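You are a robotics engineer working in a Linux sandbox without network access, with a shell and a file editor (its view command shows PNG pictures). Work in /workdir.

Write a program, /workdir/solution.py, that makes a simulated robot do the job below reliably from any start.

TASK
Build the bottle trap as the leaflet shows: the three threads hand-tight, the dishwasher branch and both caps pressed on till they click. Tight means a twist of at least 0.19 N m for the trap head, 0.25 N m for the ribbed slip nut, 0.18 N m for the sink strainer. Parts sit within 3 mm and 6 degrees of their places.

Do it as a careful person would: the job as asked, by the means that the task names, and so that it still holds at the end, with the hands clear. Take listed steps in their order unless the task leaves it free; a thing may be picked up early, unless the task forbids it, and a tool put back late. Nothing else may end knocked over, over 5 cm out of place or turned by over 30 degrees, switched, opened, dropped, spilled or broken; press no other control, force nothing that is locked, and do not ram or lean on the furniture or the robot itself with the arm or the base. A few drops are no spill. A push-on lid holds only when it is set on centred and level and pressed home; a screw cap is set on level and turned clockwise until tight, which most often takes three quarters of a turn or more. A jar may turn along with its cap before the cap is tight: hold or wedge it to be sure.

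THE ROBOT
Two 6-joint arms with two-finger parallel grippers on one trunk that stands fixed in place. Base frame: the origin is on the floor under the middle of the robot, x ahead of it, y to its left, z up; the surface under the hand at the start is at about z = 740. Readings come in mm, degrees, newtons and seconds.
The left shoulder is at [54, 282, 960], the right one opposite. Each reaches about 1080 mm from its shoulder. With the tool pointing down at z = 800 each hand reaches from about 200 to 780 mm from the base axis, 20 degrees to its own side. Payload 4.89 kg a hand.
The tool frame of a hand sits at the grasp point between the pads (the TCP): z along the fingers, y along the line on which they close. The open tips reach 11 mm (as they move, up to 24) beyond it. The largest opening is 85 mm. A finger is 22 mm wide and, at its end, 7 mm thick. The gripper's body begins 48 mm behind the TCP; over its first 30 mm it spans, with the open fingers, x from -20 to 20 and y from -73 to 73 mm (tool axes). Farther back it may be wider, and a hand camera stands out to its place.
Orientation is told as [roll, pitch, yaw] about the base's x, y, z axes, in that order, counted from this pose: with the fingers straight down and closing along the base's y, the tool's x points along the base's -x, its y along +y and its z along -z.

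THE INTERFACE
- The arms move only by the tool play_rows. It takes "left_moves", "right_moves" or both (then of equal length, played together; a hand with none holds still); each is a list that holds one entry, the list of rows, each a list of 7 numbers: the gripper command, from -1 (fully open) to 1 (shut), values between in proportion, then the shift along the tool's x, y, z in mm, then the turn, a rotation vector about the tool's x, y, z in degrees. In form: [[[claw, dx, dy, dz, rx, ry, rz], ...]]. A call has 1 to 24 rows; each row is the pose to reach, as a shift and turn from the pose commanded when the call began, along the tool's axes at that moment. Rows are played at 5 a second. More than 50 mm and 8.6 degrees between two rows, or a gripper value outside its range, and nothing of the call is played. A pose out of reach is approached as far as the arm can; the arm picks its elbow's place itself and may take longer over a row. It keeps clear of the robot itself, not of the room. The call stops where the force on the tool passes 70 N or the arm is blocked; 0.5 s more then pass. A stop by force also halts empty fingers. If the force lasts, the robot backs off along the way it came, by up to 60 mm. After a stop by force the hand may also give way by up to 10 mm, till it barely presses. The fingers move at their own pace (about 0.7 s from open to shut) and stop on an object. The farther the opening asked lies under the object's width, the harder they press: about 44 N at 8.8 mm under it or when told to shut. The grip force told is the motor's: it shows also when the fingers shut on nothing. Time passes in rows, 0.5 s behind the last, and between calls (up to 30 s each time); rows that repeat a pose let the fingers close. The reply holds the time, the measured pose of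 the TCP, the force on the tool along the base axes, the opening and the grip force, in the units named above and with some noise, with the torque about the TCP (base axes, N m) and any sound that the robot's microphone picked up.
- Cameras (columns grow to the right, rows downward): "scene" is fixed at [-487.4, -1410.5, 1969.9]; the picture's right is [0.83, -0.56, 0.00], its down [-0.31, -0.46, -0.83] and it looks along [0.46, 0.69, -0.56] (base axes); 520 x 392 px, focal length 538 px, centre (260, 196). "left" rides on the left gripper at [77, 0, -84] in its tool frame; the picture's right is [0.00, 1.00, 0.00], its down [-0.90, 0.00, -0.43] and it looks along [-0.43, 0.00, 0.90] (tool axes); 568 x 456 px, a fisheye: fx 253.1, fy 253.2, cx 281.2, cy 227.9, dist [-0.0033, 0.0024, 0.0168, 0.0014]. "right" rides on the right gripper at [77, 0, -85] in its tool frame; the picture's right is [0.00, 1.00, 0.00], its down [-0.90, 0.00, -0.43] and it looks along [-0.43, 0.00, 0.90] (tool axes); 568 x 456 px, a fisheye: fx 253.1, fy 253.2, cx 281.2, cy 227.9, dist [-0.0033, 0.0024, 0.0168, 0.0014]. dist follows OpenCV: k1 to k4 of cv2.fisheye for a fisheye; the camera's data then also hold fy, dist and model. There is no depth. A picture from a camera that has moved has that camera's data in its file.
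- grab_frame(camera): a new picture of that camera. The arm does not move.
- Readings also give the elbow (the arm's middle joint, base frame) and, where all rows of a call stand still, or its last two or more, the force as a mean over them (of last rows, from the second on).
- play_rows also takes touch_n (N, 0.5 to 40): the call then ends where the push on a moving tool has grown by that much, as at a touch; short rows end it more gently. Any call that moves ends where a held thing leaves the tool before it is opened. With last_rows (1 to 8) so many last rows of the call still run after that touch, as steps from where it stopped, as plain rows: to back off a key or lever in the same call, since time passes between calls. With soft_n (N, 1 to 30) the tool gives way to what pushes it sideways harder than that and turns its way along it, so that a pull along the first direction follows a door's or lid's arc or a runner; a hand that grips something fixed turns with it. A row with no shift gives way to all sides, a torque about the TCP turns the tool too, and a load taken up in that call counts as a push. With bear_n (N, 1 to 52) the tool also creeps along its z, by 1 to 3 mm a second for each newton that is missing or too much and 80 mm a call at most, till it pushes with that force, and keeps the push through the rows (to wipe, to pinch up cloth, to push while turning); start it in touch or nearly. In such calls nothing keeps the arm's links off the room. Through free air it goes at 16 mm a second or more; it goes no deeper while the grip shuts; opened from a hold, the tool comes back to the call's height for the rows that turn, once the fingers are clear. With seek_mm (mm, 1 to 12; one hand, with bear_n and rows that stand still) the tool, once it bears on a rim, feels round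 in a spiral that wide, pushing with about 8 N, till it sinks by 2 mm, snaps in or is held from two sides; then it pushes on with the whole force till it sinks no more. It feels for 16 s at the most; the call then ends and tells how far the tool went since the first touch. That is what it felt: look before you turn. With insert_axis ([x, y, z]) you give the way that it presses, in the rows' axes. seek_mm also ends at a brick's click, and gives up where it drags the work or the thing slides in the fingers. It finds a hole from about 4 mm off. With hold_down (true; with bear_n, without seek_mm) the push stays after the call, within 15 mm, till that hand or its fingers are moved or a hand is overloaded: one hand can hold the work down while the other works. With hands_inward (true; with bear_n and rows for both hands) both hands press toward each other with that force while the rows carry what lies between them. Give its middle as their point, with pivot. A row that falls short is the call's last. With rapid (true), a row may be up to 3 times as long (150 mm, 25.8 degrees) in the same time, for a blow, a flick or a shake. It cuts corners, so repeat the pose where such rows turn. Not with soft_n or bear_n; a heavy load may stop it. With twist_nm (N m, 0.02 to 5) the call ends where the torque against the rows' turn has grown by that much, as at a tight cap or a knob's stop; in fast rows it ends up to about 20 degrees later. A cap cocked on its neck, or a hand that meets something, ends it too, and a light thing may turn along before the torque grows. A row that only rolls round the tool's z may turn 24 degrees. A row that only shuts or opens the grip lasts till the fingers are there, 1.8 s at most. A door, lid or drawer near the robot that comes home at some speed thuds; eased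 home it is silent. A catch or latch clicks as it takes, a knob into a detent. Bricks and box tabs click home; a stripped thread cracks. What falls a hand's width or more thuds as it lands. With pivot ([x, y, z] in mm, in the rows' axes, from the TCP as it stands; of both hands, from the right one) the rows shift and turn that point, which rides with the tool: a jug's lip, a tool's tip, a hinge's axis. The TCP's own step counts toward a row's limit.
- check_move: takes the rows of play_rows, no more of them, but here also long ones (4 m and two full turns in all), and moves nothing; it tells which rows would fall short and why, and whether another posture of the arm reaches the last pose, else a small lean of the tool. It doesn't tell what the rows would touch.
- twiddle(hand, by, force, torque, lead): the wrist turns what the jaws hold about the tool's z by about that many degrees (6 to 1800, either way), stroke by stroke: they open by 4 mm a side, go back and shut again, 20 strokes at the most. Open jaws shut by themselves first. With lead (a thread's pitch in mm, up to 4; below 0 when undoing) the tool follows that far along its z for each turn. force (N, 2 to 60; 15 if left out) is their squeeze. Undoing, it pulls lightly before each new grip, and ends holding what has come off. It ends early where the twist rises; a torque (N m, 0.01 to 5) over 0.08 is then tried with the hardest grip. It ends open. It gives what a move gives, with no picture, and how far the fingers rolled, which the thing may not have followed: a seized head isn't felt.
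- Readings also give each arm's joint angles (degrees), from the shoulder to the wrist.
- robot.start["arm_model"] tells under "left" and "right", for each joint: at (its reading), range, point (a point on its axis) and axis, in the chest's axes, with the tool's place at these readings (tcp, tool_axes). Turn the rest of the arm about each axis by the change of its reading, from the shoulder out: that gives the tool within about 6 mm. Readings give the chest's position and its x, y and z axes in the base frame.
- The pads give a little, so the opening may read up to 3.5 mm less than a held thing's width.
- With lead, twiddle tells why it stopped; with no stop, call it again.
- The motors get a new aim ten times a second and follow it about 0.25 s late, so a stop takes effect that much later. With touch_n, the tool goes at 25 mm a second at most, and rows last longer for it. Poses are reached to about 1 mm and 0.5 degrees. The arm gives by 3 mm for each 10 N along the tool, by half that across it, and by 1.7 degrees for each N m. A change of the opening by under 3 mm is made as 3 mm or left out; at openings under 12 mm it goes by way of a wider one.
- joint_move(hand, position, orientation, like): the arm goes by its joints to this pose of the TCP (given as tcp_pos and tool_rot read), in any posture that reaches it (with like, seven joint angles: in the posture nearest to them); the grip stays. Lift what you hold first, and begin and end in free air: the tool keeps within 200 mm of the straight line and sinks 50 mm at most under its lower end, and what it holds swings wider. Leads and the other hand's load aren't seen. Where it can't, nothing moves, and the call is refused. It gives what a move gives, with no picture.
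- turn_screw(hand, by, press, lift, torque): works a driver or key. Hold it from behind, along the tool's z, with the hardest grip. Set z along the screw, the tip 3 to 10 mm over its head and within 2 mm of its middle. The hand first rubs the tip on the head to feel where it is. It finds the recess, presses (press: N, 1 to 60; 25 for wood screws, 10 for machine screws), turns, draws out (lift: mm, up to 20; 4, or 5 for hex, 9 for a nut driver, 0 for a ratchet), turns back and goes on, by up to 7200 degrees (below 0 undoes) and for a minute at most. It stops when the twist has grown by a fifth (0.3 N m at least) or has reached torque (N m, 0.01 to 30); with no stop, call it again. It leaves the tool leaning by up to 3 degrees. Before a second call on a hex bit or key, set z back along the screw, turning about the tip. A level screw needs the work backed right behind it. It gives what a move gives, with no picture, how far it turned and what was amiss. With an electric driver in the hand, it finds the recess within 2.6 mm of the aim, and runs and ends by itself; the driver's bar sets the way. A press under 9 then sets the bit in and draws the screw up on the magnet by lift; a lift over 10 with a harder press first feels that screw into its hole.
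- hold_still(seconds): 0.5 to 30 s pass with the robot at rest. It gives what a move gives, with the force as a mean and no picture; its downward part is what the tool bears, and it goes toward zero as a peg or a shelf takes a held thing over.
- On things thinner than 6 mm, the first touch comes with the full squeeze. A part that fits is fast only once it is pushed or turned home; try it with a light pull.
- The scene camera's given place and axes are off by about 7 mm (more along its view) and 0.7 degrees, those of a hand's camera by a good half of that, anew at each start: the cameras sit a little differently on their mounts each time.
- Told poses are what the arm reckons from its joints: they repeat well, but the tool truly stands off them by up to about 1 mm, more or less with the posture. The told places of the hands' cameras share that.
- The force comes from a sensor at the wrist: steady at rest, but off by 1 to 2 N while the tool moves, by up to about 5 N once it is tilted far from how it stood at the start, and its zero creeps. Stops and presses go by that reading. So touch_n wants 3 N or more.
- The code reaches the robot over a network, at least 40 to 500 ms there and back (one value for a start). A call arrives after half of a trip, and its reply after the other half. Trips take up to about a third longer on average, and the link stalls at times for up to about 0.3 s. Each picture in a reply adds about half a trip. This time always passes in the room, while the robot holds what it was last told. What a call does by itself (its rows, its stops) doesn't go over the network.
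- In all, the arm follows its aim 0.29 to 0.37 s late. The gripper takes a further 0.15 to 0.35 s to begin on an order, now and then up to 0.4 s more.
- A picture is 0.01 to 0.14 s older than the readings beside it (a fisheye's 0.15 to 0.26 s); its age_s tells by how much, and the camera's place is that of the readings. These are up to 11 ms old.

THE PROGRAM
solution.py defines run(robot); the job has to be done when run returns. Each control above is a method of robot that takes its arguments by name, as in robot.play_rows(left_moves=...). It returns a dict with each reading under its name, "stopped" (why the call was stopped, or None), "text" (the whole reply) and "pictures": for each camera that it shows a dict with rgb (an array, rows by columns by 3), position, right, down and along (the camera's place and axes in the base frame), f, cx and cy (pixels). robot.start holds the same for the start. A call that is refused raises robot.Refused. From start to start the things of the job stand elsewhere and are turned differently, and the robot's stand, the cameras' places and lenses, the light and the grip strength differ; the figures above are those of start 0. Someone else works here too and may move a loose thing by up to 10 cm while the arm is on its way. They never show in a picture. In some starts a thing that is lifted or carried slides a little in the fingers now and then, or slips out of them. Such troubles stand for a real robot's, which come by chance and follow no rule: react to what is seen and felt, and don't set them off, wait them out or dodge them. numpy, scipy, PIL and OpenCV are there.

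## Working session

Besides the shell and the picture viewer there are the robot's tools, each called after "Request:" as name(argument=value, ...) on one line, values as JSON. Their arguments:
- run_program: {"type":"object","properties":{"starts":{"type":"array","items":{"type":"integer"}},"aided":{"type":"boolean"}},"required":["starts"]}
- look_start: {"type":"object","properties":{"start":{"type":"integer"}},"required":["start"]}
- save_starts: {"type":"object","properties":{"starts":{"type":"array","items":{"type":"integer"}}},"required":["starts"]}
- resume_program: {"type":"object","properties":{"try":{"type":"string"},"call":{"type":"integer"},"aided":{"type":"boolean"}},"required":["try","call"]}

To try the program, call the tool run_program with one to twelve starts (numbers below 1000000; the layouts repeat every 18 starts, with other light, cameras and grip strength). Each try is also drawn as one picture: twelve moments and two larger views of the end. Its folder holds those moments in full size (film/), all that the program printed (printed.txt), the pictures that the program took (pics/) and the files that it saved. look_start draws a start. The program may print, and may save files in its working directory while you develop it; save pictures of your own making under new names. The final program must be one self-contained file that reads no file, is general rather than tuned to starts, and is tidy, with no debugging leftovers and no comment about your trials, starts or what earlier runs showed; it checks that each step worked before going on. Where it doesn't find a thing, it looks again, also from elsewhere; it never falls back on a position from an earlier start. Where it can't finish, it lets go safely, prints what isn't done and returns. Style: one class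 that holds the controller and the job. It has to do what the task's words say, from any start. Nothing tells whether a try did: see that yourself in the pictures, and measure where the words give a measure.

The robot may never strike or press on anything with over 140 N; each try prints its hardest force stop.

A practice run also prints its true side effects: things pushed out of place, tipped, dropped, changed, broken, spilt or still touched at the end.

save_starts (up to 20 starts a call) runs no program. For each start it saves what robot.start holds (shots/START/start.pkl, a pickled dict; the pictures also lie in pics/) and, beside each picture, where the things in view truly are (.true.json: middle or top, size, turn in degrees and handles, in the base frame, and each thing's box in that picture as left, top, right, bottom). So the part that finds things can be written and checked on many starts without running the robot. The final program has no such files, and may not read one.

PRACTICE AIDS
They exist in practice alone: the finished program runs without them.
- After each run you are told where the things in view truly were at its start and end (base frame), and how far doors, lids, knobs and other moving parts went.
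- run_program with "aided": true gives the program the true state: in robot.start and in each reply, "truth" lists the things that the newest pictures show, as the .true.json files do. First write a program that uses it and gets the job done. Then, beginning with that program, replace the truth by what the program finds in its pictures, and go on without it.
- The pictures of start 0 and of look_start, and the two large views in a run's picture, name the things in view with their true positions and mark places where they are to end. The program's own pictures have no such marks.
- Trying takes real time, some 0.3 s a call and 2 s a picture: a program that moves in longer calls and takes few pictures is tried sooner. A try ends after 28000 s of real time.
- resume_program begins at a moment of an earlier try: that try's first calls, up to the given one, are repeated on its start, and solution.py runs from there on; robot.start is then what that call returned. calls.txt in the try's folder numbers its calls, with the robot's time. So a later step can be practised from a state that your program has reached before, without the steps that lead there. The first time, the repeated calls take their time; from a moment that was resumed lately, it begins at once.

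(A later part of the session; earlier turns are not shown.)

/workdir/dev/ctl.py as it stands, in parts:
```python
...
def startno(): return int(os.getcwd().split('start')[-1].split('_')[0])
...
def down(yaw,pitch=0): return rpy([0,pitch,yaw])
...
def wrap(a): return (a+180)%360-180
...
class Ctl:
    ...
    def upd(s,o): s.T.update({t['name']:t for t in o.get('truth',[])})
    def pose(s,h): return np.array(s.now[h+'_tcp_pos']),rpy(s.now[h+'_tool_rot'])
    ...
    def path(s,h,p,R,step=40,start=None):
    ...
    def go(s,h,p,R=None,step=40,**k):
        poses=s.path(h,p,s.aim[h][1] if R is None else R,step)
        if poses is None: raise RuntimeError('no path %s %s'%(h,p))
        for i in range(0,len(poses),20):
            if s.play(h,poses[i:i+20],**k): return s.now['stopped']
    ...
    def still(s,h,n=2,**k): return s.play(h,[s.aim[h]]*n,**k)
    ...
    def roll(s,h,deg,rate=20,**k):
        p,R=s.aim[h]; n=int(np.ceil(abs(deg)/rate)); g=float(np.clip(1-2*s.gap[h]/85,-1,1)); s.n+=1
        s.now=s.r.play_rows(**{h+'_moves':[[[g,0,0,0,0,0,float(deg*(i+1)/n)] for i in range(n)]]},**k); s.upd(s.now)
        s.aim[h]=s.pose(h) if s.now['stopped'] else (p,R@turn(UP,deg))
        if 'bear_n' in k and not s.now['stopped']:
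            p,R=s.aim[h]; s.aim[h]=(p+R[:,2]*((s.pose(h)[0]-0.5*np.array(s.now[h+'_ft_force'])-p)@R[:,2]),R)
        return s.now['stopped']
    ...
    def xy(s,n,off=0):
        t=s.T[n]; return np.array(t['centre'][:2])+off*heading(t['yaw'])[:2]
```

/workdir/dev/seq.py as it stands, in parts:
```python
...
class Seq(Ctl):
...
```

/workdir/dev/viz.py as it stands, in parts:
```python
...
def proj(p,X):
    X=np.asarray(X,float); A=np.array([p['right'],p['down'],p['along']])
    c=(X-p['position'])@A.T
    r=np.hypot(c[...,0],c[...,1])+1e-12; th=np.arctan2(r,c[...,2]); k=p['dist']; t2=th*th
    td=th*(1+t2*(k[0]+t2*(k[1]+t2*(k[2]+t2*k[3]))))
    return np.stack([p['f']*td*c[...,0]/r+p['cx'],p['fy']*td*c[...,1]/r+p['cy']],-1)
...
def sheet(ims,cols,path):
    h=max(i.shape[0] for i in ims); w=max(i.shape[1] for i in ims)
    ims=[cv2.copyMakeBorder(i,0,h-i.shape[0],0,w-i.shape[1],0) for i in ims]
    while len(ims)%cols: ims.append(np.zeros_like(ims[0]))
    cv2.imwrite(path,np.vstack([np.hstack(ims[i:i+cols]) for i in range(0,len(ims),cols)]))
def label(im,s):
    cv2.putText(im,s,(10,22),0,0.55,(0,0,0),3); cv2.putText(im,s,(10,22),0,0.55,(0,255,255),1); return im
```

```bash
cd /workdir; cat > solution.py <<'E'
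import sys,time; sys.path.insert(0,'/workdir/dev')
from seq import *
LEFT=['catch cup','bowl seal','trap head','vent float','vent cap']
RIGHT=['dip tube','slip washer','ribbed slip nut','dishwasher branch','spigot cap','strainer gasket','sink strainer','strainer insert']
def run(robot):
    c=Seq(robot); rng=np.random.default_rng(startno())
    def snap(h,tag):
        c.still(h); o=robot.grab_frame(camera=h); c.upd(o)
        p=dict(o['pictures'][h]); p['tag']=tag; p['hand']=h; p['tcp'],p['R']=c.pose(h); p['gap']=c.now[h+'_finger_gap']; p['truth']=o.get('truth'); p['T']=dict(c.T); c.shots.append(p)
    S=c.xy('trap bowl stand')
    park=lambda h,s:c.go(h,[430,430*s,1080],down(0))
    park('right',-1)
    for h,s,names in(('left',1,LEFT),('right',-1,RIGHT)):
        c.gap[h]=85
        for y in(330,100):
            c.go(h,[S[0]-5,S[1]+s*y,1010],down(0)); snap(h,'survey')
        c.go(h,[*S,980],down(0)); snap(h,'calib')
        for d in(-60,-60,+60,+60,60,60):
            c.roll(h,d,20)
            if abs(wrap(c.now[h+'_tool_rot'][2]))>100: snap(h,'calib')
        c.roll(h,-120,20)
        for n in names:
            if n not in c.T: continue
            P=c.xy(n); top=c.T[n]['foot_top_z'][1] if c.T[n]['tilt']<5 else 815 if n=='trap head' else 785
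            near=max([t['foot_top_z'][1] for k,t in c.T.items() if k!=n and k in LEFT+RIGHT+['trap bowl stand'] and np.linalg.norm(c.xy(k)-P)<150]+[0])
            c.gap[h]=min(85,max(c.T[n]['size'][1],15)+14)
            up=max(c.aim[h][0][2],1000 if near>850 or top>850 else 940)
            c.go(h,[*c.aim[h][0][:2],max(up,970)]); c.go(h,[P[0]+20,P[1],max(up,970,top+120)],down(0)); c.go(h,[P[0]+20,P[1],max(top+120,near+40)]); snap(h,'hover '+n)
            c.go(h,[*P,max(top+45,near+25 if near>850 else near-10)],down(rng.choice([-90,-50,0,50,90])),touch_n=10 if False else None) if False else c.go(h,[*P,max(top+45,near+30 if near>850 else near)],down(rng.choice([-90,-50,0,50,90])))
            snap(h,'pre '+n)
        c.go(h,[*c.aim[h][0][:2],1050]); park(h,s)
    pickle.dump(c.shots,open('shots.pkl','wb'))
E
df -h /workdir | tail -1
```

```text
/dev/vda        252G  1.8G   80G   3% /
```

Request:
run_program(starts=[108,109,110,111,112,113,114,115,116], aided=true)

```text
start 108: the program ran to its end; ended at 229 s after 149 calls; force stops 0; side effects: none; picture: runs/020_start108/film.png
truly, at the start (base frame, mm): catch cup middle [507.0, 309.0, 785.0], turned 24.0 degrees; bowl seal middle [445.0, 400.0, 763.0], turned -90.0 degrees; vent float middle [685.0, 401.0, 764.0], turned 49.0 degrees; dip tube middle [540.0, -320.0, 756.0], turned -180.0 degrees; slip washer middle [435.0, 10.0, 764.0], turned -90.0 degrees; strainer gasket middle [535.0, -150.0, 763.0], turned -90.0 degrees; strainer insert middle [606.0, -58.0, 770.0], turned 10.0 degrees; trap head middle [536.0, 435.0, 775.0], turned 105.0 degrees; vent cap middle [631.0, 344.0, 765.0], turned -127.0 degrees; ribbed slip nut middle [417.0, -65.0, 763.0], turned -35.0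 degrees; dishwasher branch middle [531.0, -16.0, 779.0], turned 75.0 degrees; spigot cap middle [429.0, -216.0, 750.0], turned -71.0 degrees; sink strainer middle [635.0, 10.0, 772.0], turned -90.0 degrees; leaflet middle [789.0, 150.0, 885.0], turned -90.0 degrees; trap bowl stand middle [585.0, 150.0, 791.0], turned -90.0 degrees; trap parts board middle [640.0, 150.0, 761.0], turned -90.0 degrees
truly, at the end (base frame, mm): catch cup middle [432.0, 326.0, 785.0], turned 27.0 degrees; bowl seal middle [445.0, 400.0, 763.0], turned -90.0 degrees; vent float middle [685.0, 401.0, 764.0], turned 49.0 degrees; dip tube middle [540.0, -320.0, 756.0], turned -180.0 degrees; slip washer middle [435.0, 10.0, 764.0], turned -90.0 degrees; strainer gasket middle [535.0, -150.0, 763.0], turned -90.0 degrees; strainer insert middle [606.0, -58.0, 770.0], turned 10.0 degrees; trap head middle [536.0, 435.0, 775.0], turned 105.0 degrees; vent cap middle [631.0, 344.0, 765.0], turned -127.0 degrees; ribbed slip nut middle [417.0, -65.0, 763.0], turned -35.0 degrees; dishwasher branch middle [531.0, -16.0, 779.0], turned 75.0 degrees; spigot cap middle [429.0, -216.0, 750.0], turned -71.0 degrees; sink strainer middle [635.0, 10.0, 772.0], turned -90.0 degrees; trap bowl stand middle [585.0, 150.0, 791.0], turned -90.0 degrees

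start 109: the program ran to its end; ended at 204 s after 149 calls; force stops 0; side effects: none; picture: runs/020_start109/film.png
truly, at the start (base frame, mm): catch cup middle [600.0, 238.0, 785.0], turned 97.0 degrees; bowl seal middle [495.0, 350.0, 763.0], turned -90.0 degrees; vent float middle [726.0, 357.0, 764.0], turned 72.0 degrees; dip tube middle [688.0, -285.0, 822.0], turned -58.0 degrees; slip washer middle [485.0, -40.0, 764.0], turned -90.0 degrees; strainer gasket middle [585.0, -200.0, 763.0], turned -90.0 degrees; strainer insert middle [701.0, -124.0, 770.0], turned -115.0 degrees; trap head middle [625.0, 398.0, 775.0], turned 93.0 degrees; vent cap middle [561.0, 330.0, 765.0], turned 179.0 degrees; ribbed slip nut middle [457.0, -114.0, 763.0], turned 58.0 degrees; dishwasher branch middle [497.0, 70.0, 779.0], turned -134.0 degrees; spigot cap middle [639.0, -239.0, 762.0], turned -104.0 degrees; sink strainer middle [617.0, -15.0, 772.0], turned -87.0 degrees; trap bowl stand middle [635.0, 100.0, 791.0], turned -90.0 degrees; trap parts board middle [690.0, 100.0, 761.0], turned -90.0 degrees; leaflet middle [839.0, 100.0, 885.0], turned -90.0 degrees
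truly, at the end (base frame, mm): catch cup middle [546.0, 265.0, 785.0], turned 98.0 degrees; bowl seal middle [495.0, 350.0, 763.0], turned -90.0 degrees; vent float middle [726.0, 357.0, 764.0], turned 72.0 degrees; dip tube middle [688.0, -285.0, 822.0], turned -58.0 degrees; slip washer middle [485.0, -40.0, 764.0], turned -90.0 degrees; strainer gasket middle [585.0, -200.0, 763.0], turned -90.0 degrees; strainer insert middle [701.0, -124.0, 770.0], turned -115.0 degrees; trap head middle [625.0, 398.0, 775.0], turned 93.0 degrees; vent cap middle [561.0, 330.0, 765.0], turned 179.0 degrees; ribbed slip nut middle [457.0, -114.0, 763.0], turned 58.0 degrees; dishwasher branch middle [497.0, 70.0, 779.0], turned -134.0 degrees; spigot cap middle [639.0, -239.0, 762.0], turned -104.0 degrees; sink strainer middle [617.0, -15.0, 772.0], turned -87.0 degrees

start 110: the program ran to its end; ended at 192 s after 149 calls; force stops 0; side effects: none; picture: runs/020_start110/film.png
truly, at the start (base frame, mm): catch cup middle [473.0, -3.0, 785.0], turned 76.0 degrees; bowl seal middle [495.0, 200.0, 763.0], turned -90.0 degrees; vent float middle [745.0, 182.0, 764.0], turned -13.0 degrees; dip tube middle [611.0, -423.0, 822.0], turned -129.0 degrees; slip washer middle [485.0, -190.0, 764.0], turned -90.0 degrees; strainer gasket middle [585.0, -350.0, 763.0], turned -90.0 degrees; strainer insert middle [674.0, -288.0, 770.0], turned -164.0 degrees; trap head middle [644.0, 231.0, 775.0], turned 80.0 degrees; vent cap middle [523.0, 278.0, 765.0], turned 49.0 degrees; ribbed slip nut middle [449.0, -280.0, 763.0], turned -34.0 degrees; dishwasher branch middle [589.0, -196.0, 779.0], turned 31.0 degrees; spigot cap middle [447.0, -428.0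, 752.0], turned -179.0 degrees; sink strainer middle [685.0, -190.0, 772.0], turned -90.0 degrees; trap bowl stand middle [635.0, -50.0, 791.0], turned -90.0 degrees; leaflet middle [839.0, -50.0, 885.0], turned -90.0 degrees; trap parts board middle [690.0, -50.0, 761.0], turned -90.0 degrees
truly, at the end (base frame, mm): catch cup middle [473.0, -3.0, 785.0], turned 76.0 degrees; bowl seal middle [495.0, 200.0, 763.0], turned -90.0 degrees; vent float middle [745.0, 182.0, 764.0], turned -13.0 degrees; dip tube middle [611.0, -423.0, 822.0], turned -129.0 degrees; slip washer middle [485.0, -190.0, 764.0], turned -90.0 degrees; strainer gasket middle [585.0, -350.0, 763.0], turned -90.0 degrees; strainer insert middle [674.0, -288.0, 770.0], turned -164.0 degrees; trap head middle [644.0, 231.0, 775.0], turned 80.0 degrees; vent cap middle [523.0, 278.0, 765.0], turned 49.0 degrees; ribbed slip nut middle [449.0, -280.0, 763.0], turned -34.0 degrees; dishwasher branch middle [589.0, -196.0, 779.0], turned 31.0 degrees; spigot cap middle [447.0, -428.0, 752.0], turned -179.0 degrees; sink strainer middle [685.0, -190.0, 772.0], turned -90.0 degrees

start 111: the program ran to its end; ended at 221 s after 149 calls; force stops 0; side effects: none; picture: runs/020_start111/film.png
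truly, at the start (base frame, mm): catch cup middle [582.0, 112.0, 785.0], turned 119.0 degrees; bowl seal middle [495.0, 250.0, 763.0], turned -90.0 degrees; vent float middle [702.0, 303.0, 764.0], turned -7.0 degrees; dip tube middle [502.0, -374.0, 822.0], turned 42.0 degrees; slip washer middle [485.0, -140.0, 764.0], turned -90.0 degrees; strainer gasket middle [585.0, -300.0, 763.0], turned -90.0 degrees; strainer insert middle [648.0, -243.0, 770.0], turned -82.0 degrees; trap head middle [640.0, 192.0, 775.0], turned -170.0 degrees; vent cap middle [578.0, 346.0, 765.0], turned 59.0 degrees; ribbed slip nut middle [458.0, -239.0, 763.0], turned 27.0 degrees; dishwasher branch middle [568.0, -136.0, 779.0], turned -106.0 degrees; spigot cap middle [586.0, -371.0, 750.0], turned -156.0 degrees; sink strainer middle [685.0, -140.0, 772.0], turned -90.0 degrees; trap bowl stand middle [635.0, 0.0, 791.0], turned -90.0 degrees; trap parts board middle [690.0, 0.0, 761.0], turned -90.0 degrees; leaflet middle [839.0, 0.0, 885.0], turned -90.0 degrees
truly, at the end (base frame, mm): catch cup middle [582.0, 112.0, 785.0], turned 119.0 degrees; bowl seal middle [495.0, 250.0, 763.0], turned -90.0 degrees; vent float middle [702.0, 303.0, 764.0], turned -7.0 degrees; dip tube middle [502.0, -374.0, 822.0], turned 42.0 degrees; slip washer middle [485.0, -140.0, 764.0], turned -90.0 degrees; strainer gasket middle [585.0, -300.0, 763.0], turned -90.0 degrees; strainer insert middle [648.0, -243.0, 770.0], turned -82.0 degrees; trap head middle [640.0, 192.0, 775.0], turned -170.0 degrees; vent cap middle [578.0, 346.0, 765.0], turned 59.0 degrees; ribbed slip nut middle [458.0, -239.0, 763.0], turned 27.0 degrees; dishwasher branch middle [568.0, -136.0, 779.0], turned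 -106.0 degrees; spigot cap middle [586.0, -371.0, 750.0], turned -156.0 degrees; sink strainer middle [685.0, -140.0, 772.0], turned -90.0 degrees

start 112: the program ran to its end; ended at 219 s after 149 calls; force stops 0; side effects: none; picture: runs/020_start112/film.png
truly, at the start (base frame, mm): catch cup middle [499.0, 63.0, 785.0], turned 131.0 degrees; bowl seal middle [445.0, 200.0, 763.0], turned -90.0 degrees; vent float middle [673.0, 188.0, 764.0], turned -96.0 degrees; dip tube middle [548.0, -429.0, 822.0], turned -139.0 degrees; slip washer middle [435.0, -190.0, 764.0], turned -90.0 degrees; strainer gasket middle [535.0, -350.0, 763.0], turned -90.0 degrees; strainer insert middle [610.0, -274.0, 770.0], turned -16.0 degrees; trap head middle [613.0, 125.0, 775.0], turned 82.0 degrees; vent cap middle [457.0, 292.0, 765.0], turned 150.0 degrees; ribbed slip nut middle [421.0, -31.0, 763.0], turned -16.0 degrees; dishwasher branch middle [535.0, -240.0, 779.0], turned -90.0 degrees; spigot cap middle [392.0, -377.0, 762.0], turned -148.0 degrees; sink strainer middle [635.0, -190.0, 772.0], turned -90.0 degrees; yellow dish towel middle [770.0, -541.0, 769.0], its own corners [[883.0, -595.0, 746.0], [785.0, -549.0, 741.0], [691.0, -493.0, 741.0], [800.0, -480.0, 741.0]], 16% lying open; trap bowl stand middle [585.0, -50.0, 791.0], turned -90.0 degrees; leaflet middle [789.0, -50.0, 885.0], turned -90.0 degrees
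truly, at the end (base frame, mm): catch cup middle [499.0, 63.0, 785.0], turned 131.0 degrees; bowl seal middle [445.0, 200.0, 763.0], turned -90.0 degrees; vent float middle [673.0, 188.0, 764.0], turned -96.0 degrees; dip tube middle [548.0, -429.0, 822.0], turned -139.0 degrees; slip washer middle [435.0, -190.0, 764.0], turned -90.0 degrees; strainer gasket middle [535.0, -350.0, 763.0], turned -90.0 degrees; strainer insert middle [610.0, -274.0, 770.0], turned -16.0 degrees; trap head middle [613.0, 125.0, 775.0], turned 82.0 degrees; vent cap middle [457.0, 292.0, 765.0], turned 150.0 degrees; ribbed slip nut middle [421.0, -31.0, 763.0], turned -16.0 degrees; dishwasher branch middle [535.0, -240.0, 779.0], turned -90.0 degrees; spigot cap middle [392.0, -377.0, 762.0], turned -148.0 degrees; sink strainer middle [635.0, -190.0, 772.0], turned -90.0 degrees

start 113: the program ran to its end; ended at 210 s after 149 calls; force stops 0; side effects: none; picture: runs/020_start113/film.png
truly, at the start (base frame, mm): catch cup middle [527.0, 114.0, 785.0], turned 162.0 degrees; bowl seal middle [445.0, 250.0, 763.0], turned -90.0 degrees; vent float middle [642.0, 200.0, 764.0], turned 118.0 degrees; dip tube middle [558.0, -373.0, 822.0], turned -107.0 degrees; slip washer middle [435.0, -140.0, 764.0], turned -90.0 degrees; strainer gasket middle [535.0, -300.0, 763.0], turned -90.0 degrees; strainer insert middle [424.0, -209.0, 770.0], turned 66.0 degrees; trap head middle [449.0, 354.0, 772.0], turned -152.0 degrees; vent cap middle [626.0, 376.0, 755.0], turned -11.0 degrees; ribbed slip nut middle [420.0, 18.0, 763.0], turned 75.0 degrees; dishwasher branch middle [535.0, -190.0, 779.0], turned -90.0 degrees; spigot cap middle [460.0, -400.0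, 750.0], turned -96.0 degrees; sink strainer middle [635.0, -140.0, 772.0], turned -90.0 degrees; trap bowl stand middle [585.0, 0.0, 791.0], turned -90.0 degrees; leaflet middle [789.0, 0.0, 885.0], turned -90.0 degrees; trap parts board middle [640.0, 0.0, 761.0], turned -90.0 degrees
truly, at the end (base frame, mm): catch cup middle [527.0, 114.0, 785.0], turned 162.0 degrees; bowl seal middle [445.0, 250.0, 763.0], turned -90.0 degrees; vent float middle [642.0, 200.0, 764.0], turned 118.0 degrees; dip tube middle [558.0, -373.0, 822.0], turned -107.0 degrees; slip washer middle [435.0, -140.0, 764.0], turned -90.0 degrees; strainer gasket middle [535.0, -300.0, 763.0], turned -90.0 degrees; strainer insert middle [424.0, -209.0, 770.0], turned 66.0 degrees; trap head middle [449.0, 354.0, 772.0], turned -152.0 degrees; vent cap middle [626.0, 376.0, 755.0], turned -11.0 degrees; ribbed slip nut middle [420.0, 18.0, 763.0], turned 75.0 degrees; dishwasher branch middle [535.0, -190.0, 779.0], turned -90.0 degrees; spigot cap middle [460.0, -400.0, 750.0], turned -96.0 degrees; sink strainer middle [635.0, -140.0, 772.0], turned -90.0 degrees

start 114: the program ran to its end; ended at 199 s after 149 calls; force stops 0; side effects: none; picture: runs/020_start114/film.png
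truly, at the start (base frame, mm): catch cup middle [637.0, 175.0, 785.0], turned -95.0 degrees; bowl seal middle [545.0, 300.0, 763.0], turned -90.0 degrees; vent float middle [752.0, 251.0, 764.0], turned -75.0 degrees; dip tube middle [701.0, -323.0, 822.0], turned 152.0 degrees; slip washer middle [535.0, -90.0, 764.0], turned -90.0 degrees; strainer gasket middle [635.0, -250.0, 763.0], turned -90.0 degrees; strainer insert middle [678.0, -160.0, 770.0], turned -11.0 degrees; trap head middle [625.0, 412.0, 771.0], turned 95.0 degrees; vent cap middle [736.0, 343.0, 765.0], turned -96.0 degrees; ribbed slip nut middle [600.0, -179.0, 763.0], turned -52.0 degrees; dishwasher branch middle [572.0, 66.0, 779.0], turned -78.0 degrees; spigot cap middle [537.0, -286.0, 762.0], turned -148.0 degrees; sink strainer middle [703.0, -76.0, 772.0], turned 4.0 degrees; trap bowl stand middle [685.0, 50.0, 791.0], turned -90.0 degrees; trap parts board middle [740.0, 50.0, 761.0], turned -90.0 degrees; leaflet middle [889.0, 50.0, 885.0], turned -90.0 degrees
truly, at the end (base frame, mm): catch cup middle [637.0, 175.0, 785.0], turned -95.0 degrees; bowl seal middle [545.0, 300.0, 763.0], turned -90.0 degrees; vent float middle [752.0, 251.0, 764.0], turned -75.0 degrees; dip tube middle [701.0, -323.0, 822.0], turned 152.0 degrees; slip washer middle [535.0, -90.0, 764.0], turned -90.0 degrees; strainer gasket middle [635.0, -250.0, 763.0], turned -90.0 degrees; strainer insert middle [678.0, -160.0, 770.0], turned -11.0 degrees; trap head middle [625.0, 412.0, 771.0], turned 95.0 degrees; vent cap middle [736.0, 343.0, 765.0], turned -96.0 degrees; ribbed slip nut middle [600.0, -179.0, 763.0], turned -52.0 degrees; dishwasher branch middle [572.0, 66.0, 779.0], turned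 -78.0 degrees; spigot cap middle [537.0, -286.0, 762.0], turned -148.0 degrees; sink strainer middle [703.0, -76.0, 772.0], turned 4.0 degrees

start 115: the program ran to its end; ended at 196 s after 149 calls; force stops 0; side effects: none; picture: runs/020_start115/film.png
truly, at the start (base frame, mm): catch cup middle [589.0, 54.0, 785.0], turned -16.0 degrees; bowl seal middle [545.0, 200.0, 763.0], turned -90.0 degrees; vent float middle [756.0, 185.0, 764.0], turned 21.0 degrees; dip tube middle [637.0, -447.0, 822.0], turned 134.0 degrees; slip washer middle [535.0, -190.0, 764.0], turned -90.0 degrees; strainer gasket middle [635.0, -350.0, 763.0], turned -90.0 degrees; strainer insert middle [735.0, -270.0, 770.0], turned -90.0 degrees; trap head middle [645.0, 199.0, 789.0], turned -90.0 degrees; vent cap middle [658.0, 358.0, 753.0], turned 106.0 degrees; ribbed slip nut middle [567.0, -275.0, 763.0], turned -90.0 degrees; dishwasher branch middle [635.0, -240.0, 779.0], turned -90.0 degrees; spigot cap middle [547.0, -425.0, 752.0], turned -174.0 degrees; sink strainer middle [731.0, -180.0, 772.0], turned -147.0 degrees; trap bowl stand middle [685.0, -50.0, 791.0], turned -90.0 degrees; trap parts board middle [740.0, -50.0, 761.0], turned -90.0 degrees; yellow dish towel middle [870.0, -541.0, 769.0], its own corners [[983.0, -594.0, 746.0], [885.0, -549.0, 741.0], [792.0, -493.0, 741.0], [900.0, -479.0, 741.0]], 16% lying open
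truly, at the end (base frame, mm): catch cup middle [589.0, 54.0, 785.0], turned -16.0 degrees; bowl seal middle [545.0, 200.0, 763.0], turned -90.0 degrees; vent float middle [756.0, 185.0, 764.0], turned 21.0 degrees; dip tube middle [637.0, -447.0, 822.0], turned 134.0 degrees; slip washer middle [535.0, -190.0, 764.0], turned -90.0 degrees; strainer gasket middle [635.0, -350.0, 763.0], turned -90.0 degrees; strainer insert middle [735.0, -270.0, 770.0], turned -90.0 degrees; trap head middle [645.0, 199.0, 789.0], turned -90.0 degrees; vent cap middle [658.0, 358.0, 753.0], turned 106.0 degrees; ribbed slip nut middle [567.0, -275.0, 763.0], turned -90.0 degrees; dishwasher branch middle [635.0, -240.0, 779.0], turned -90.0 degrees; spigot cap middle [547.0, -425.0, 752.0], turned -174.0 degrees; sink strainer middle [731.0, -180.0, 772.0], turned -147.0 degrees

start 116: the program ran to its end; ended at 202 s after 149 calls; force stops 0; side effects: none; picture: runs/020_start116/film.png
truly, at the start (base frame, mm): catch cup middle [448.0, 160.0, 785.0], turned 123.0 degrees; bowl seal middle [495.0, 300.0, 763.0], turned -90.0 degrees; vent float middle [693.0, 243.0, 764.0], turned -6.0 degrees; dip tube middle [488.0, -336.0, 822.0], turned -49.0 degrees; slip washer middle [485.0, -90.0, 764.0], turned -90.0 degrees; strainer gasket middle [585.0, -250.0, 763.0], turned -90.0 degrees; strainer insert middle [685.0, -170.0, 770.0], turned -90.0 degrees; trap head middle [605.0, 248.0, 775.0], turned 138.0 degrees; vent cap middle [513.0, 373.0, 765.0], turned 101.0 degrees; ribbed slip nut middle [460.0, -180.0, 763.0], turned -135.0 degrees; dishwasher branch middle [549.0, -102.0, 779.0], turned -90.0 degrees; spigot cap middle [557.0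, -328.0, 752.0], turned -173.0 degrees; sink strainer middle [525.0, 0.0, 772.0], turned 140.0 degrees; trap bowl stand middle [635.0, 50.0, 791.0], turned -90.0 degrees; leaflet middle [839.0, 50.0, 885.0], turned -90.0 degrees; trap parts board middle [690.0, 50.0, 761.0], turned -90.0 degrees
truly, at the end (base frame, mm): catch cup middle [448.0, 160.0, 785.0], turned 123.0 degrees; bowl seal middle [495.0, 300.0, 763.0], turned -90.0 degrees; vent float middle [693.0, 243.0, 764.0], turned -6.0 degrees; dip tube middle [488.0, -336.0, 822.0], turned -49.0 degrees; slip washer middle [485.0, -90.0, 764.0], turned -90.0 degrees; strainer gasket middle [585.0, -250.0, 763.0], turned -90.0 degrees; strainer insert middle [685.0, -170.0, 770.0], turned -90.0 degrees; trap head middle [605.0, 248.0, 775.0], turned 138.0 degrees; vent cap middle [513.0, 373.0, 765.0], turned 101.0 degrees; ribbed slip nut middle [460.0, -180.0, 763.0], turned -135.0 degrees; dishwasher branch middle [549.0, -102.0, 779.0], turned -90.0 degrees; spigot cap middle [557.0, -328.0, 752.0], turned -173.0 degrees; sink strainer middle [525.0, 0.0, 772.0], turned 140.0 degrees
```

Request:
run_program(starts=[117,119,121,125], aided=true)

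```text
start 117: the program ran to its end; ended at 225 s after 149 calls; force stops 0; side effects: none; picture: runs/021_start117/film.png
truly, at the start (base frame, mm): catch cup middle [697.0, 123.0, 785.0], turned 177.0 degrees; bowl seal middle [645.0, 250.0, 763.0], turned -90.0 degrees; vent float middle [881.0, 235.0, 764.0], turned -167.0 degrees; dip tube middle [813.0, -453.0, 756.0], turned -179.0 degrees; slip washer middle [635.0, -140.0, 764.0], turned -90.0 degrees; strainer gasket middle [735.0, -300.0, 763.0], turned -90.0 degrees; strainer insert middle [821.0, -212.0, 770.0], turned 47.0 degrees; trap head middle [795.0, 167.0, 775.0], turned -13.0 degrees; vent cap middle [817.0, 328.0, 765.0], turned -85.0 degrees; ribbed slip nut middle [627.0, -244.0, 763.0], turned -112.0 degrees; dishwasher branch middle [735.0, -189.0, 779.0], turned -90.0 degrees; spigot cap middle [656.0, -343.0, 762.0], turned 114.0 degrees; sink strainer middle [835.0, -140.0, 772.0], turned -90.0 degrees; trap bowl stand middle [785.0, 0.0, 791.0], turned -90.0 degrees
truly, at the end (base frame, mm): catch cup middle [697.0, 123.0, 785.0], turned 177.0 degrees; bowl seal middle [645.0, 250.0, 763.0], turned -90.0 degrees; vent float middle [881.0, 235.0, 764.0], turned -167.0 degrees; dip tube middle [813.0, -453.0, 756.0], turned -179.0 degrees; slip washer middle [635.0, -140.0, 764.0], turned -90.0 degrees; strainer gasket middle [735.0, -300.0, 763.0], turned -90.0 degrees; strainer insert middle [821.0, -212.0, 770.0], turned 47.0 degrees; trap head middle [795.0, 167.0, 775.0], turned -13.0 degrees; vent cap middle [817.0, 328.0, 765.0], turned -85.0 degrees; ribbed slip nut middle [627.0, -244.0, 763.0], turned -112.0 degrees; dishwasher branch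 middle [735.0, -189.0, 779.0], turned -90.0 degrees; spigot cap middle [656.0, -343.0, 762.0], turned 114.0 degrees; sink strainer middle [835.0, -140.0, 772.0], turned -90.0 degrees

start 119: the program ran to its end; ended at 196 s after 149 calls; force stops 0; side effects: none; picture: runs/021_start119/film.png
truly, at the start (base frame, mm): catch cup middle [512.0, 156.0, 785.0], turned 28.0 degrees; bowl seal middle [545.0, 250.0, 763.0], turned -90.0 degrees; vent float middle [768.0, 189.0, 764.0], turned 172.0 degrees; dip tube middle [601.0, -370.0, 822.0], turned 114.0 degrees; slip washer middle [535.0, -140.0, 764.0], turned -90.0 degrees; strainer gasket middle [635.0, -300.0, 763.0], turned -90.0 degrees; strainer insert middle [735.0, -220.0, 770.0], turned -90.0 degrees; trap head middle [666.0, 176.0, 775.0], turned -65.0 degrees; vent cap middle [652.0, 380.0, 755.0], turned 0.0 degrees; ribbed slip nut middle [544.0, -240.0, 763.0], turned -126.0 degrees; dishwasher branch middle [635.0, -190.0, 779.0], turned -90.0 degrees; spigot cap middle [496.0, -373.0, 750.0], turned -63.0 degrees; sink strainer middle [735.0, -140.0, 772.0], turned -90.0 degrees; yellow dish towel middle [870.0, -491.0, 769.0], its own corners [[983.0, -545.0, 746.0], [885.0, -499.0, 741.0], [791.0, -443.0, 741.0], [900.0, -430.0, 741.0]], 16% lying open; trap bowl stand middle [685.0, 0.0, 791.0], turned -90.0 degrees; trap parts board middle [740.0, 0.0, 761.0], turned -90.0 degrees
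truly, at the end (base frame, mm): catch cup middle [512.0, 156.0, 785.0], turned 28.0 degrees; bowl seal middle [545.0, 250.0, 763.0], turned -90.0 degrees; vent float middle [768.0, 189.0, 764.0], turned 172.0 degrees; dip tube middle [601.0, -370.0, 822.0], turned 114.0 degrees; slip washer middle [535.0, -140.0, 764.0], turned -90.0 degrees; strainer gasket middle [635.0, -300.0, 763.0], turned -90.0 degrees; trap head middle [666.0, 176.0, 775.0], turned -65.0 degrees; vent cap middle [652.0, 380.0, 755.0], turned 0.0 degrees; ribbed slip nut middle [544.0, -240.0, 763.0], turned -126.0 degrees; dishwasher branch middle [635.0, -190.0, 779.0], turned -90.0 degrees; spigot cap middle [496.0, -373.0, 750.0], turned -63.0 degrees; sink strainer middle [735.0, -140.0, 772.0], turned -90.0 degrees

start 121: the program ran to its end; ended at 209 s after 149 calls; force stops 0; side effects: none; picture: runs/021_start121/film.png
truly, at the start (base frame, mm): catch cup middle [576.0, 73.0, 785.0], turned 65.0 degrees; bowl seal middle [545.0, 200.0, 763.0], turned -90.0 degrees; vent float middle [765.0, 163.0, 764.0], turned 36.0 degrees; dip tube middle [564.0, -350.0, 834.0], turned -42.0 degrees; slip washer middle [535.0, -190.0, 764.0], turned -90.0 degrees; strainer gasket middle [635.0, -350.0, 763.0], turned -90.0 degrees; strainer insert middle [735.0, -270.0, 770.0], turned -90.0 degrees; trap head middle [645.0, 199.0, 789.0], turned -90.0 degrees; vent cap middle [708.0, 215.0, 765.0], turned -180.0 degrees; ribbed slip nut middle [532.0, -125.0, 763.0], turned -16.0 degrees; dishwasher branch middle [627.0, -202.0, 779.0], turned 17.0 degrees; spigot cap middle [565.0, -420.0, 750.0], turned 75.0 degrees; sink strainer middle [735.0, -190.0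, 772.0], turned -90.0 degrees; trap bowl stand middle [685.0, -50.0, 791.0], turned -90.0 degrees; yellow dish towel middle [870.0, -541.0, 769.0], its own corners [[983.0, -594.0, 746.0], [885.0, -549.0, 741.0], [792.0, -493.0, 741.0], [900.0, -479.0, 741.0]], 16% lying open; trap parts board middle [740.0, -50.0, 761.0], turned -90.0 degrees
truly, at the end (base frame, mm): catch cup middle [576.0, 73.0, 785.0], turned 65.0 degrees; bowl seal middle [545.0, 200.0, 763.0], turned -90.0 degrees; vent float middle [765.0, 163.0, 764.0], turned 36.0 degrees; dip tube middle [564.0, -350.0, 834.0], turned -42.0 degrees; slip washer middle [535.0, -190.0, 764.0], turned -90.0 degrees; strainer gasket middle [635.0, -350.0, 763.0], turned -90.0 degrees; strainer insert middle [735.0, -270.0, 770.0], turned -90.0 degrees; trap head middle [645.0, 199.0, 789.0], turned -90.0 degrees; vent cap middle [708.0, 215.0, 765.0], turned -180.0 degrees; ribbed slip nut middle [532.0, -125.0, 763.0], turned -16.0 degrees; dishwasher branch middle [627.0, -202.0, 779.0], turned 17.0 degrees; spigot cap middle [565.0, -420.0, 750.0], turned 75.0 degrees; sink strainer middle [735.0, -190.0, 772.0], turned -90.0 degrees

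start 125: the program crashed; ended at 114 s after 83 calls; force stops 0; side effects: none; picture: runs/021_start125/film.png
truly, at the start (base frame, mm): catch cup middle [568.0, 183.0, 785.0], turned 66.0 degrees; bowl seal middle [595.0, 400.0, 763.0], turned -90.0 degrees; vent float middle [823.0, 386.0, 764.0], turned 60.0 degrees; dip tube middle [768.0, -189.0, 834.0], turned 31.0 degrees; slip washer middle [585.0, 10.0, 764.0], turned -90.0 degrees; strainer gasket middle [685.0, -150.0, 763.0], turned -90.0 degrees; strainer insert middle [565.0, 96.0, 770.0], turned -117.0 degrees; trap head middle [759.0, 424.0, 775.0], turned -96.0 degrees; vent cap middle [718.0, 516.0, 758.0], turned -12.0 degrees; ribbed slip nut middle [601.0, -72.0, 763.0], turned 4.0 degrees; dishwasher branch middle [685.0, -40.0, 779.0], turned -90.0 degrees; spigot cap middle [536.0, -183.0, 762.0], turned -155.0 degrees; sink strainer middle [780.0, 25.0, 772.0], turned -116.0 degrees; trap bowl stand middle [735.0, 150.0, 791.0], turned -90.0 degrees; trap parts board middle [790.0, 150.0, 761.0], turned -90.0 degrees; leaflet middle [939.0, 150.0, 885.0], turned -90.0 degrees
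truly, at the end (base frame, mm): catch cup middle [568.0, 183.0, 785.0], turned 66.0 degrees; bowl seal middle [595.0, 400.0, 763.0], turned -90.0 degrees; vent float middle [823.0, 386.0, 764.0], turned 60.0 degrees; dip tube middle [768.0, -189.0, 834.0], turned 31.0 degrees; slip washer middle [585.0, 10.0, 764.0], turned -90.0 degrees; strainer gasket middle [685.0, -150.0, 763.0], turned -90.0 degrees; strainer insert middle [565.0, 96.0, 770.0], turned -117.0 degrees; trap head middle [759.0, 424.0, 775.0], turned -96.0 degrees; vent cap middle [718.0, 516.0, 758.0], turned -12.0 degrees; ribbed slip nut middle [601.0, -72.0, 763.0], turned 4.0 degrees; dishwasher branch middle [685.0, -40.0, 779.0], turned -90.0 degrees; spigot cap middle [536.0, -183.0, 762.0], turned -155.0 degrees; sink strainer middle [780.0, 25.0, 772.0], turned -116.0 degrees; trap bowl stand middle [735.0, 150.0, 791.0], turned -90.0 degrees; trap parts board middle [790.0, 150.0, 761.0], turned -90.0 degrees; leaflet middle [939.0, 150.0, 885.0], turned -90.0 degrees
Traceback (most recent call last):
  File "solution.py", line 28, in run
    c.go(h,[*c.aim[h][0][:2],max(up,970)]); c.go(h,[P[0]+20,P[1],max(up,970,top+120)],down(0)); c.go(h,[P[0]+20,P[1],max(top+120,near+40)]); snap(h,'hover '+n)
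    ~~~~^^^^^^^^^^^^^^^^^^^^^^^^^^^^^^^^^^
  File "/workdir/dev/ctl.py", line 63, in go
    if poses is None: raise RuntimeError('no path %s %s'%(h,p))
                      ^^^^^^^^^^^^^^^^^^^^^^^^^^^^^^^^^^^^^^^^^
RuntimeError: no path right [np.float64(735.05), np.float64(149.8), 1000]
```

```bash
cd /workdir; cat > /tmp/v.py <<'E'
import sys; sys.path.insert(0,'/workdir/dev')
from viz import *
S=pickle.load(open('runs/020_start113/shots.pkl','rb'))
ims=[label(p['rgb'][...,::-1].copy(),p['hand']+' '+p['tag']) for p in S if p['tag'] in('survey','calib')]
sheet(ims[:5]+ims[5:8]+[ims[-1]],3,'/tmp/a.png')
E
python /tmp/v.py
```

```text
(no output)
```

View /tmp/a.png

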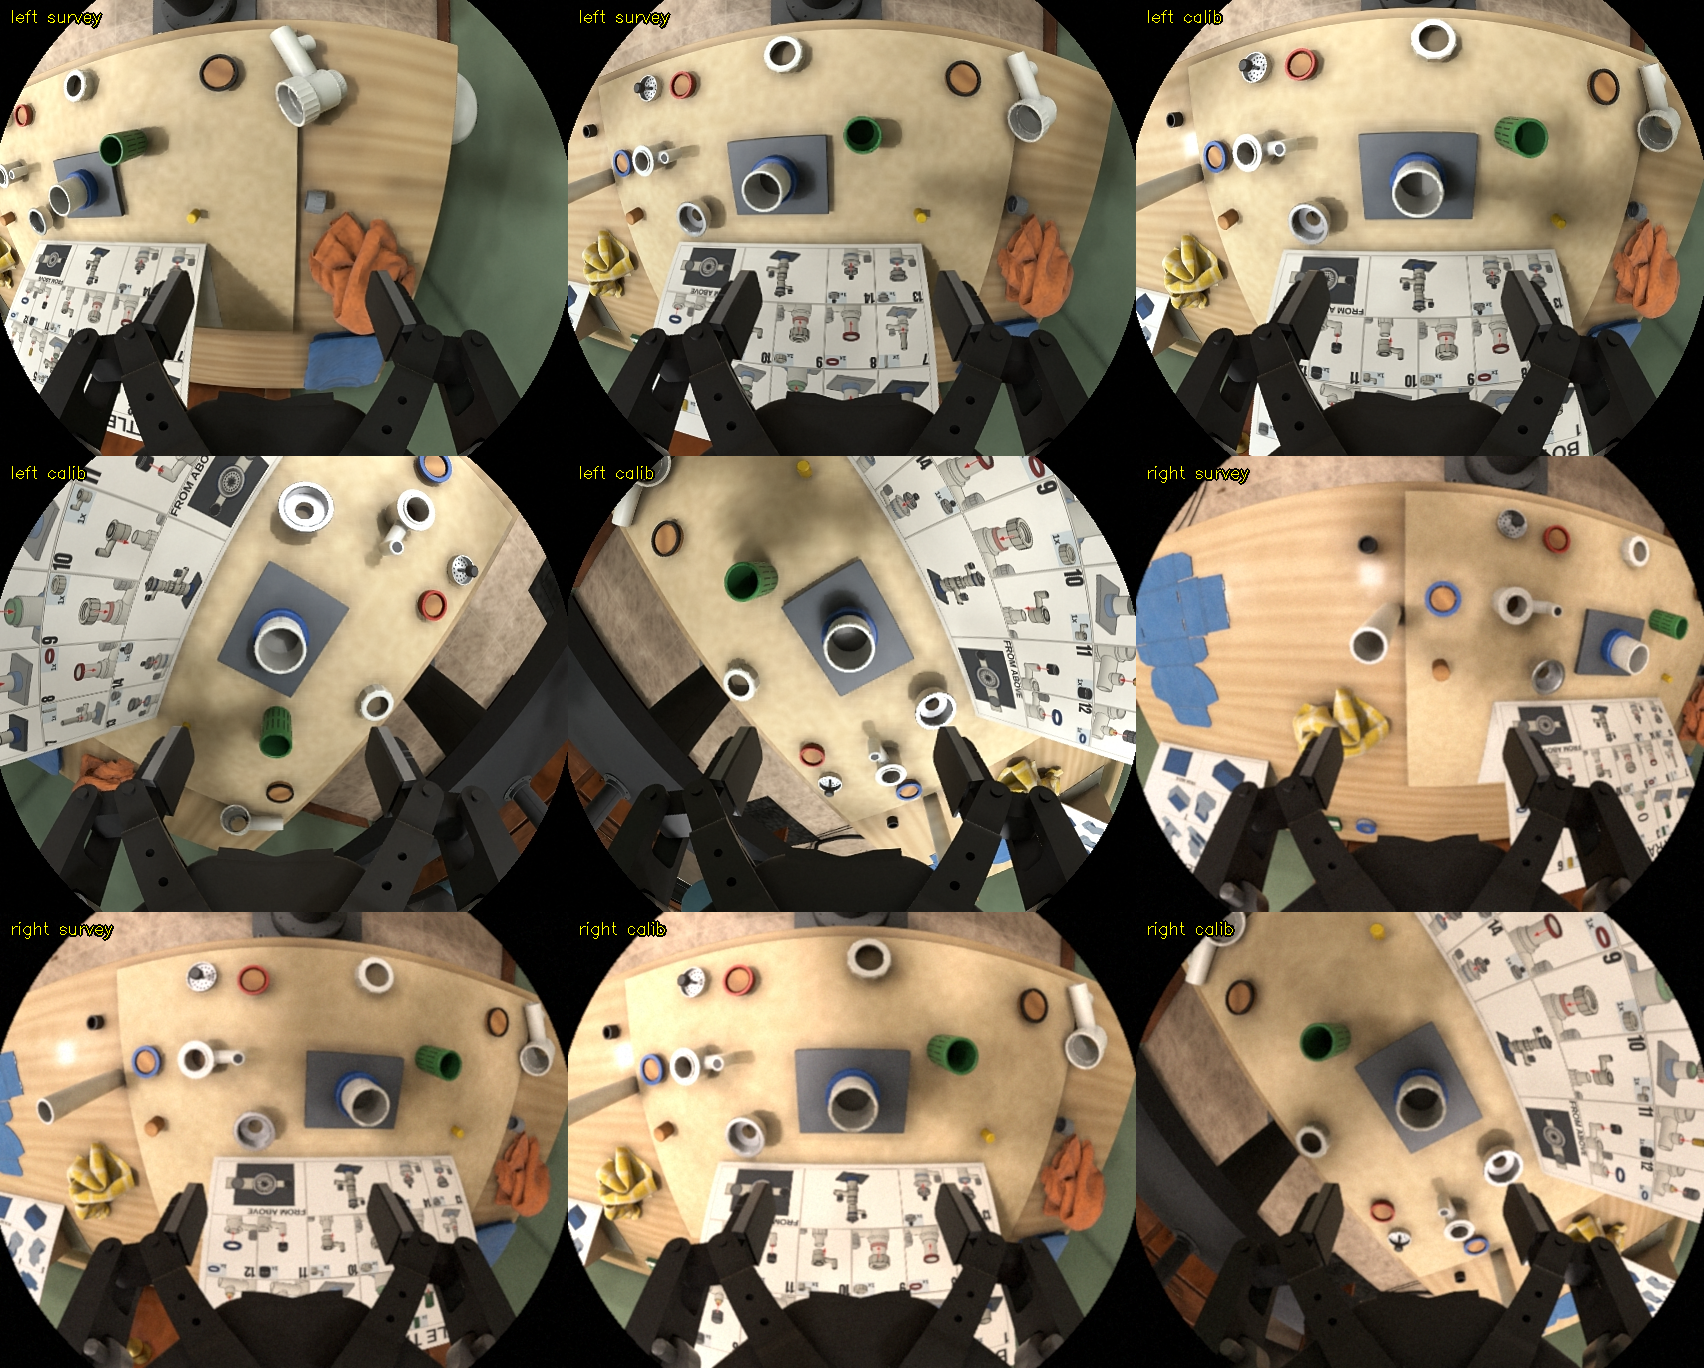

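```bash
cd /workdir; cat > dev/data.py <<'E'
import pickle,glob,numpy as np
RUNS=sorted(glob.glob('/workdir/runs/02[01]_start*/shots.pkl'))
def load(s):
    f=[r for r in RUNS if r.split('start')[-1].startswith(str(s))][0]
    return pickle.load(open(f,'rb'))
STARTS=[int(r.split('start')[-1].split('/')[0]) for r in RUNS]
E
cat > /tmp/v.py <<'E'
import sys; sys.path.insert(0,'/workdir/dev')
from viz import *; from data import *
ims=[]
for s in STARTS:
    S=load(s); p=[p for p in S if p['tag']=='survey'][2 if s%2 else 3]
    C=np.array(p['T']['trap bowl stand']['centre']); g=np.mgrid[-190:90:10,-340:340:10].reshape(2,-1).T
    uv=proj(p,np.c_[g+C[:2],np.full(len(g),752)]).astype(int); ok=(uv[:,0]>20)&(uv[:,0]<548)&(uv[:,1]>0)&(uv[:,1]<270)
    L=np.log(cv2.GaussianBlur(p['rgb'].astype(np.float32),(0,0),0.8)+6); ref=np.median(L[uv[ok,1],uv[ok,0]],0); L-=ref
    print(s,np.exp(ref).round())
    v=L[...,2]-(L[...,0]+L[...,1])/2; u=L[...,0]-L[...,1]
    im=np.clip(128+v*400,0,255).astype(np.uint8)
    ims.append(label(cv2.cvtColor(im,cv2.COLOR_GRAY2BGR)[:300],str(s)))
sheet(ims,3,'/tmp/a.png')
E
python /tmp/v.py
```

```text
108 [165. 141. 106.]
109 [178. 150. 112.]
110 [176. 153. 117.]
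111 [154. 137. 109.]
112 [170. 151. 120.]
113 [201. 168. 129.]
114 [164. 141. 107.]
115 [201. 166. 127.]
116 [155. 136.  96.]
117 [195. 161. 119.]
119 [208. 175. 131.]
121 [194. 160. 119.]
```

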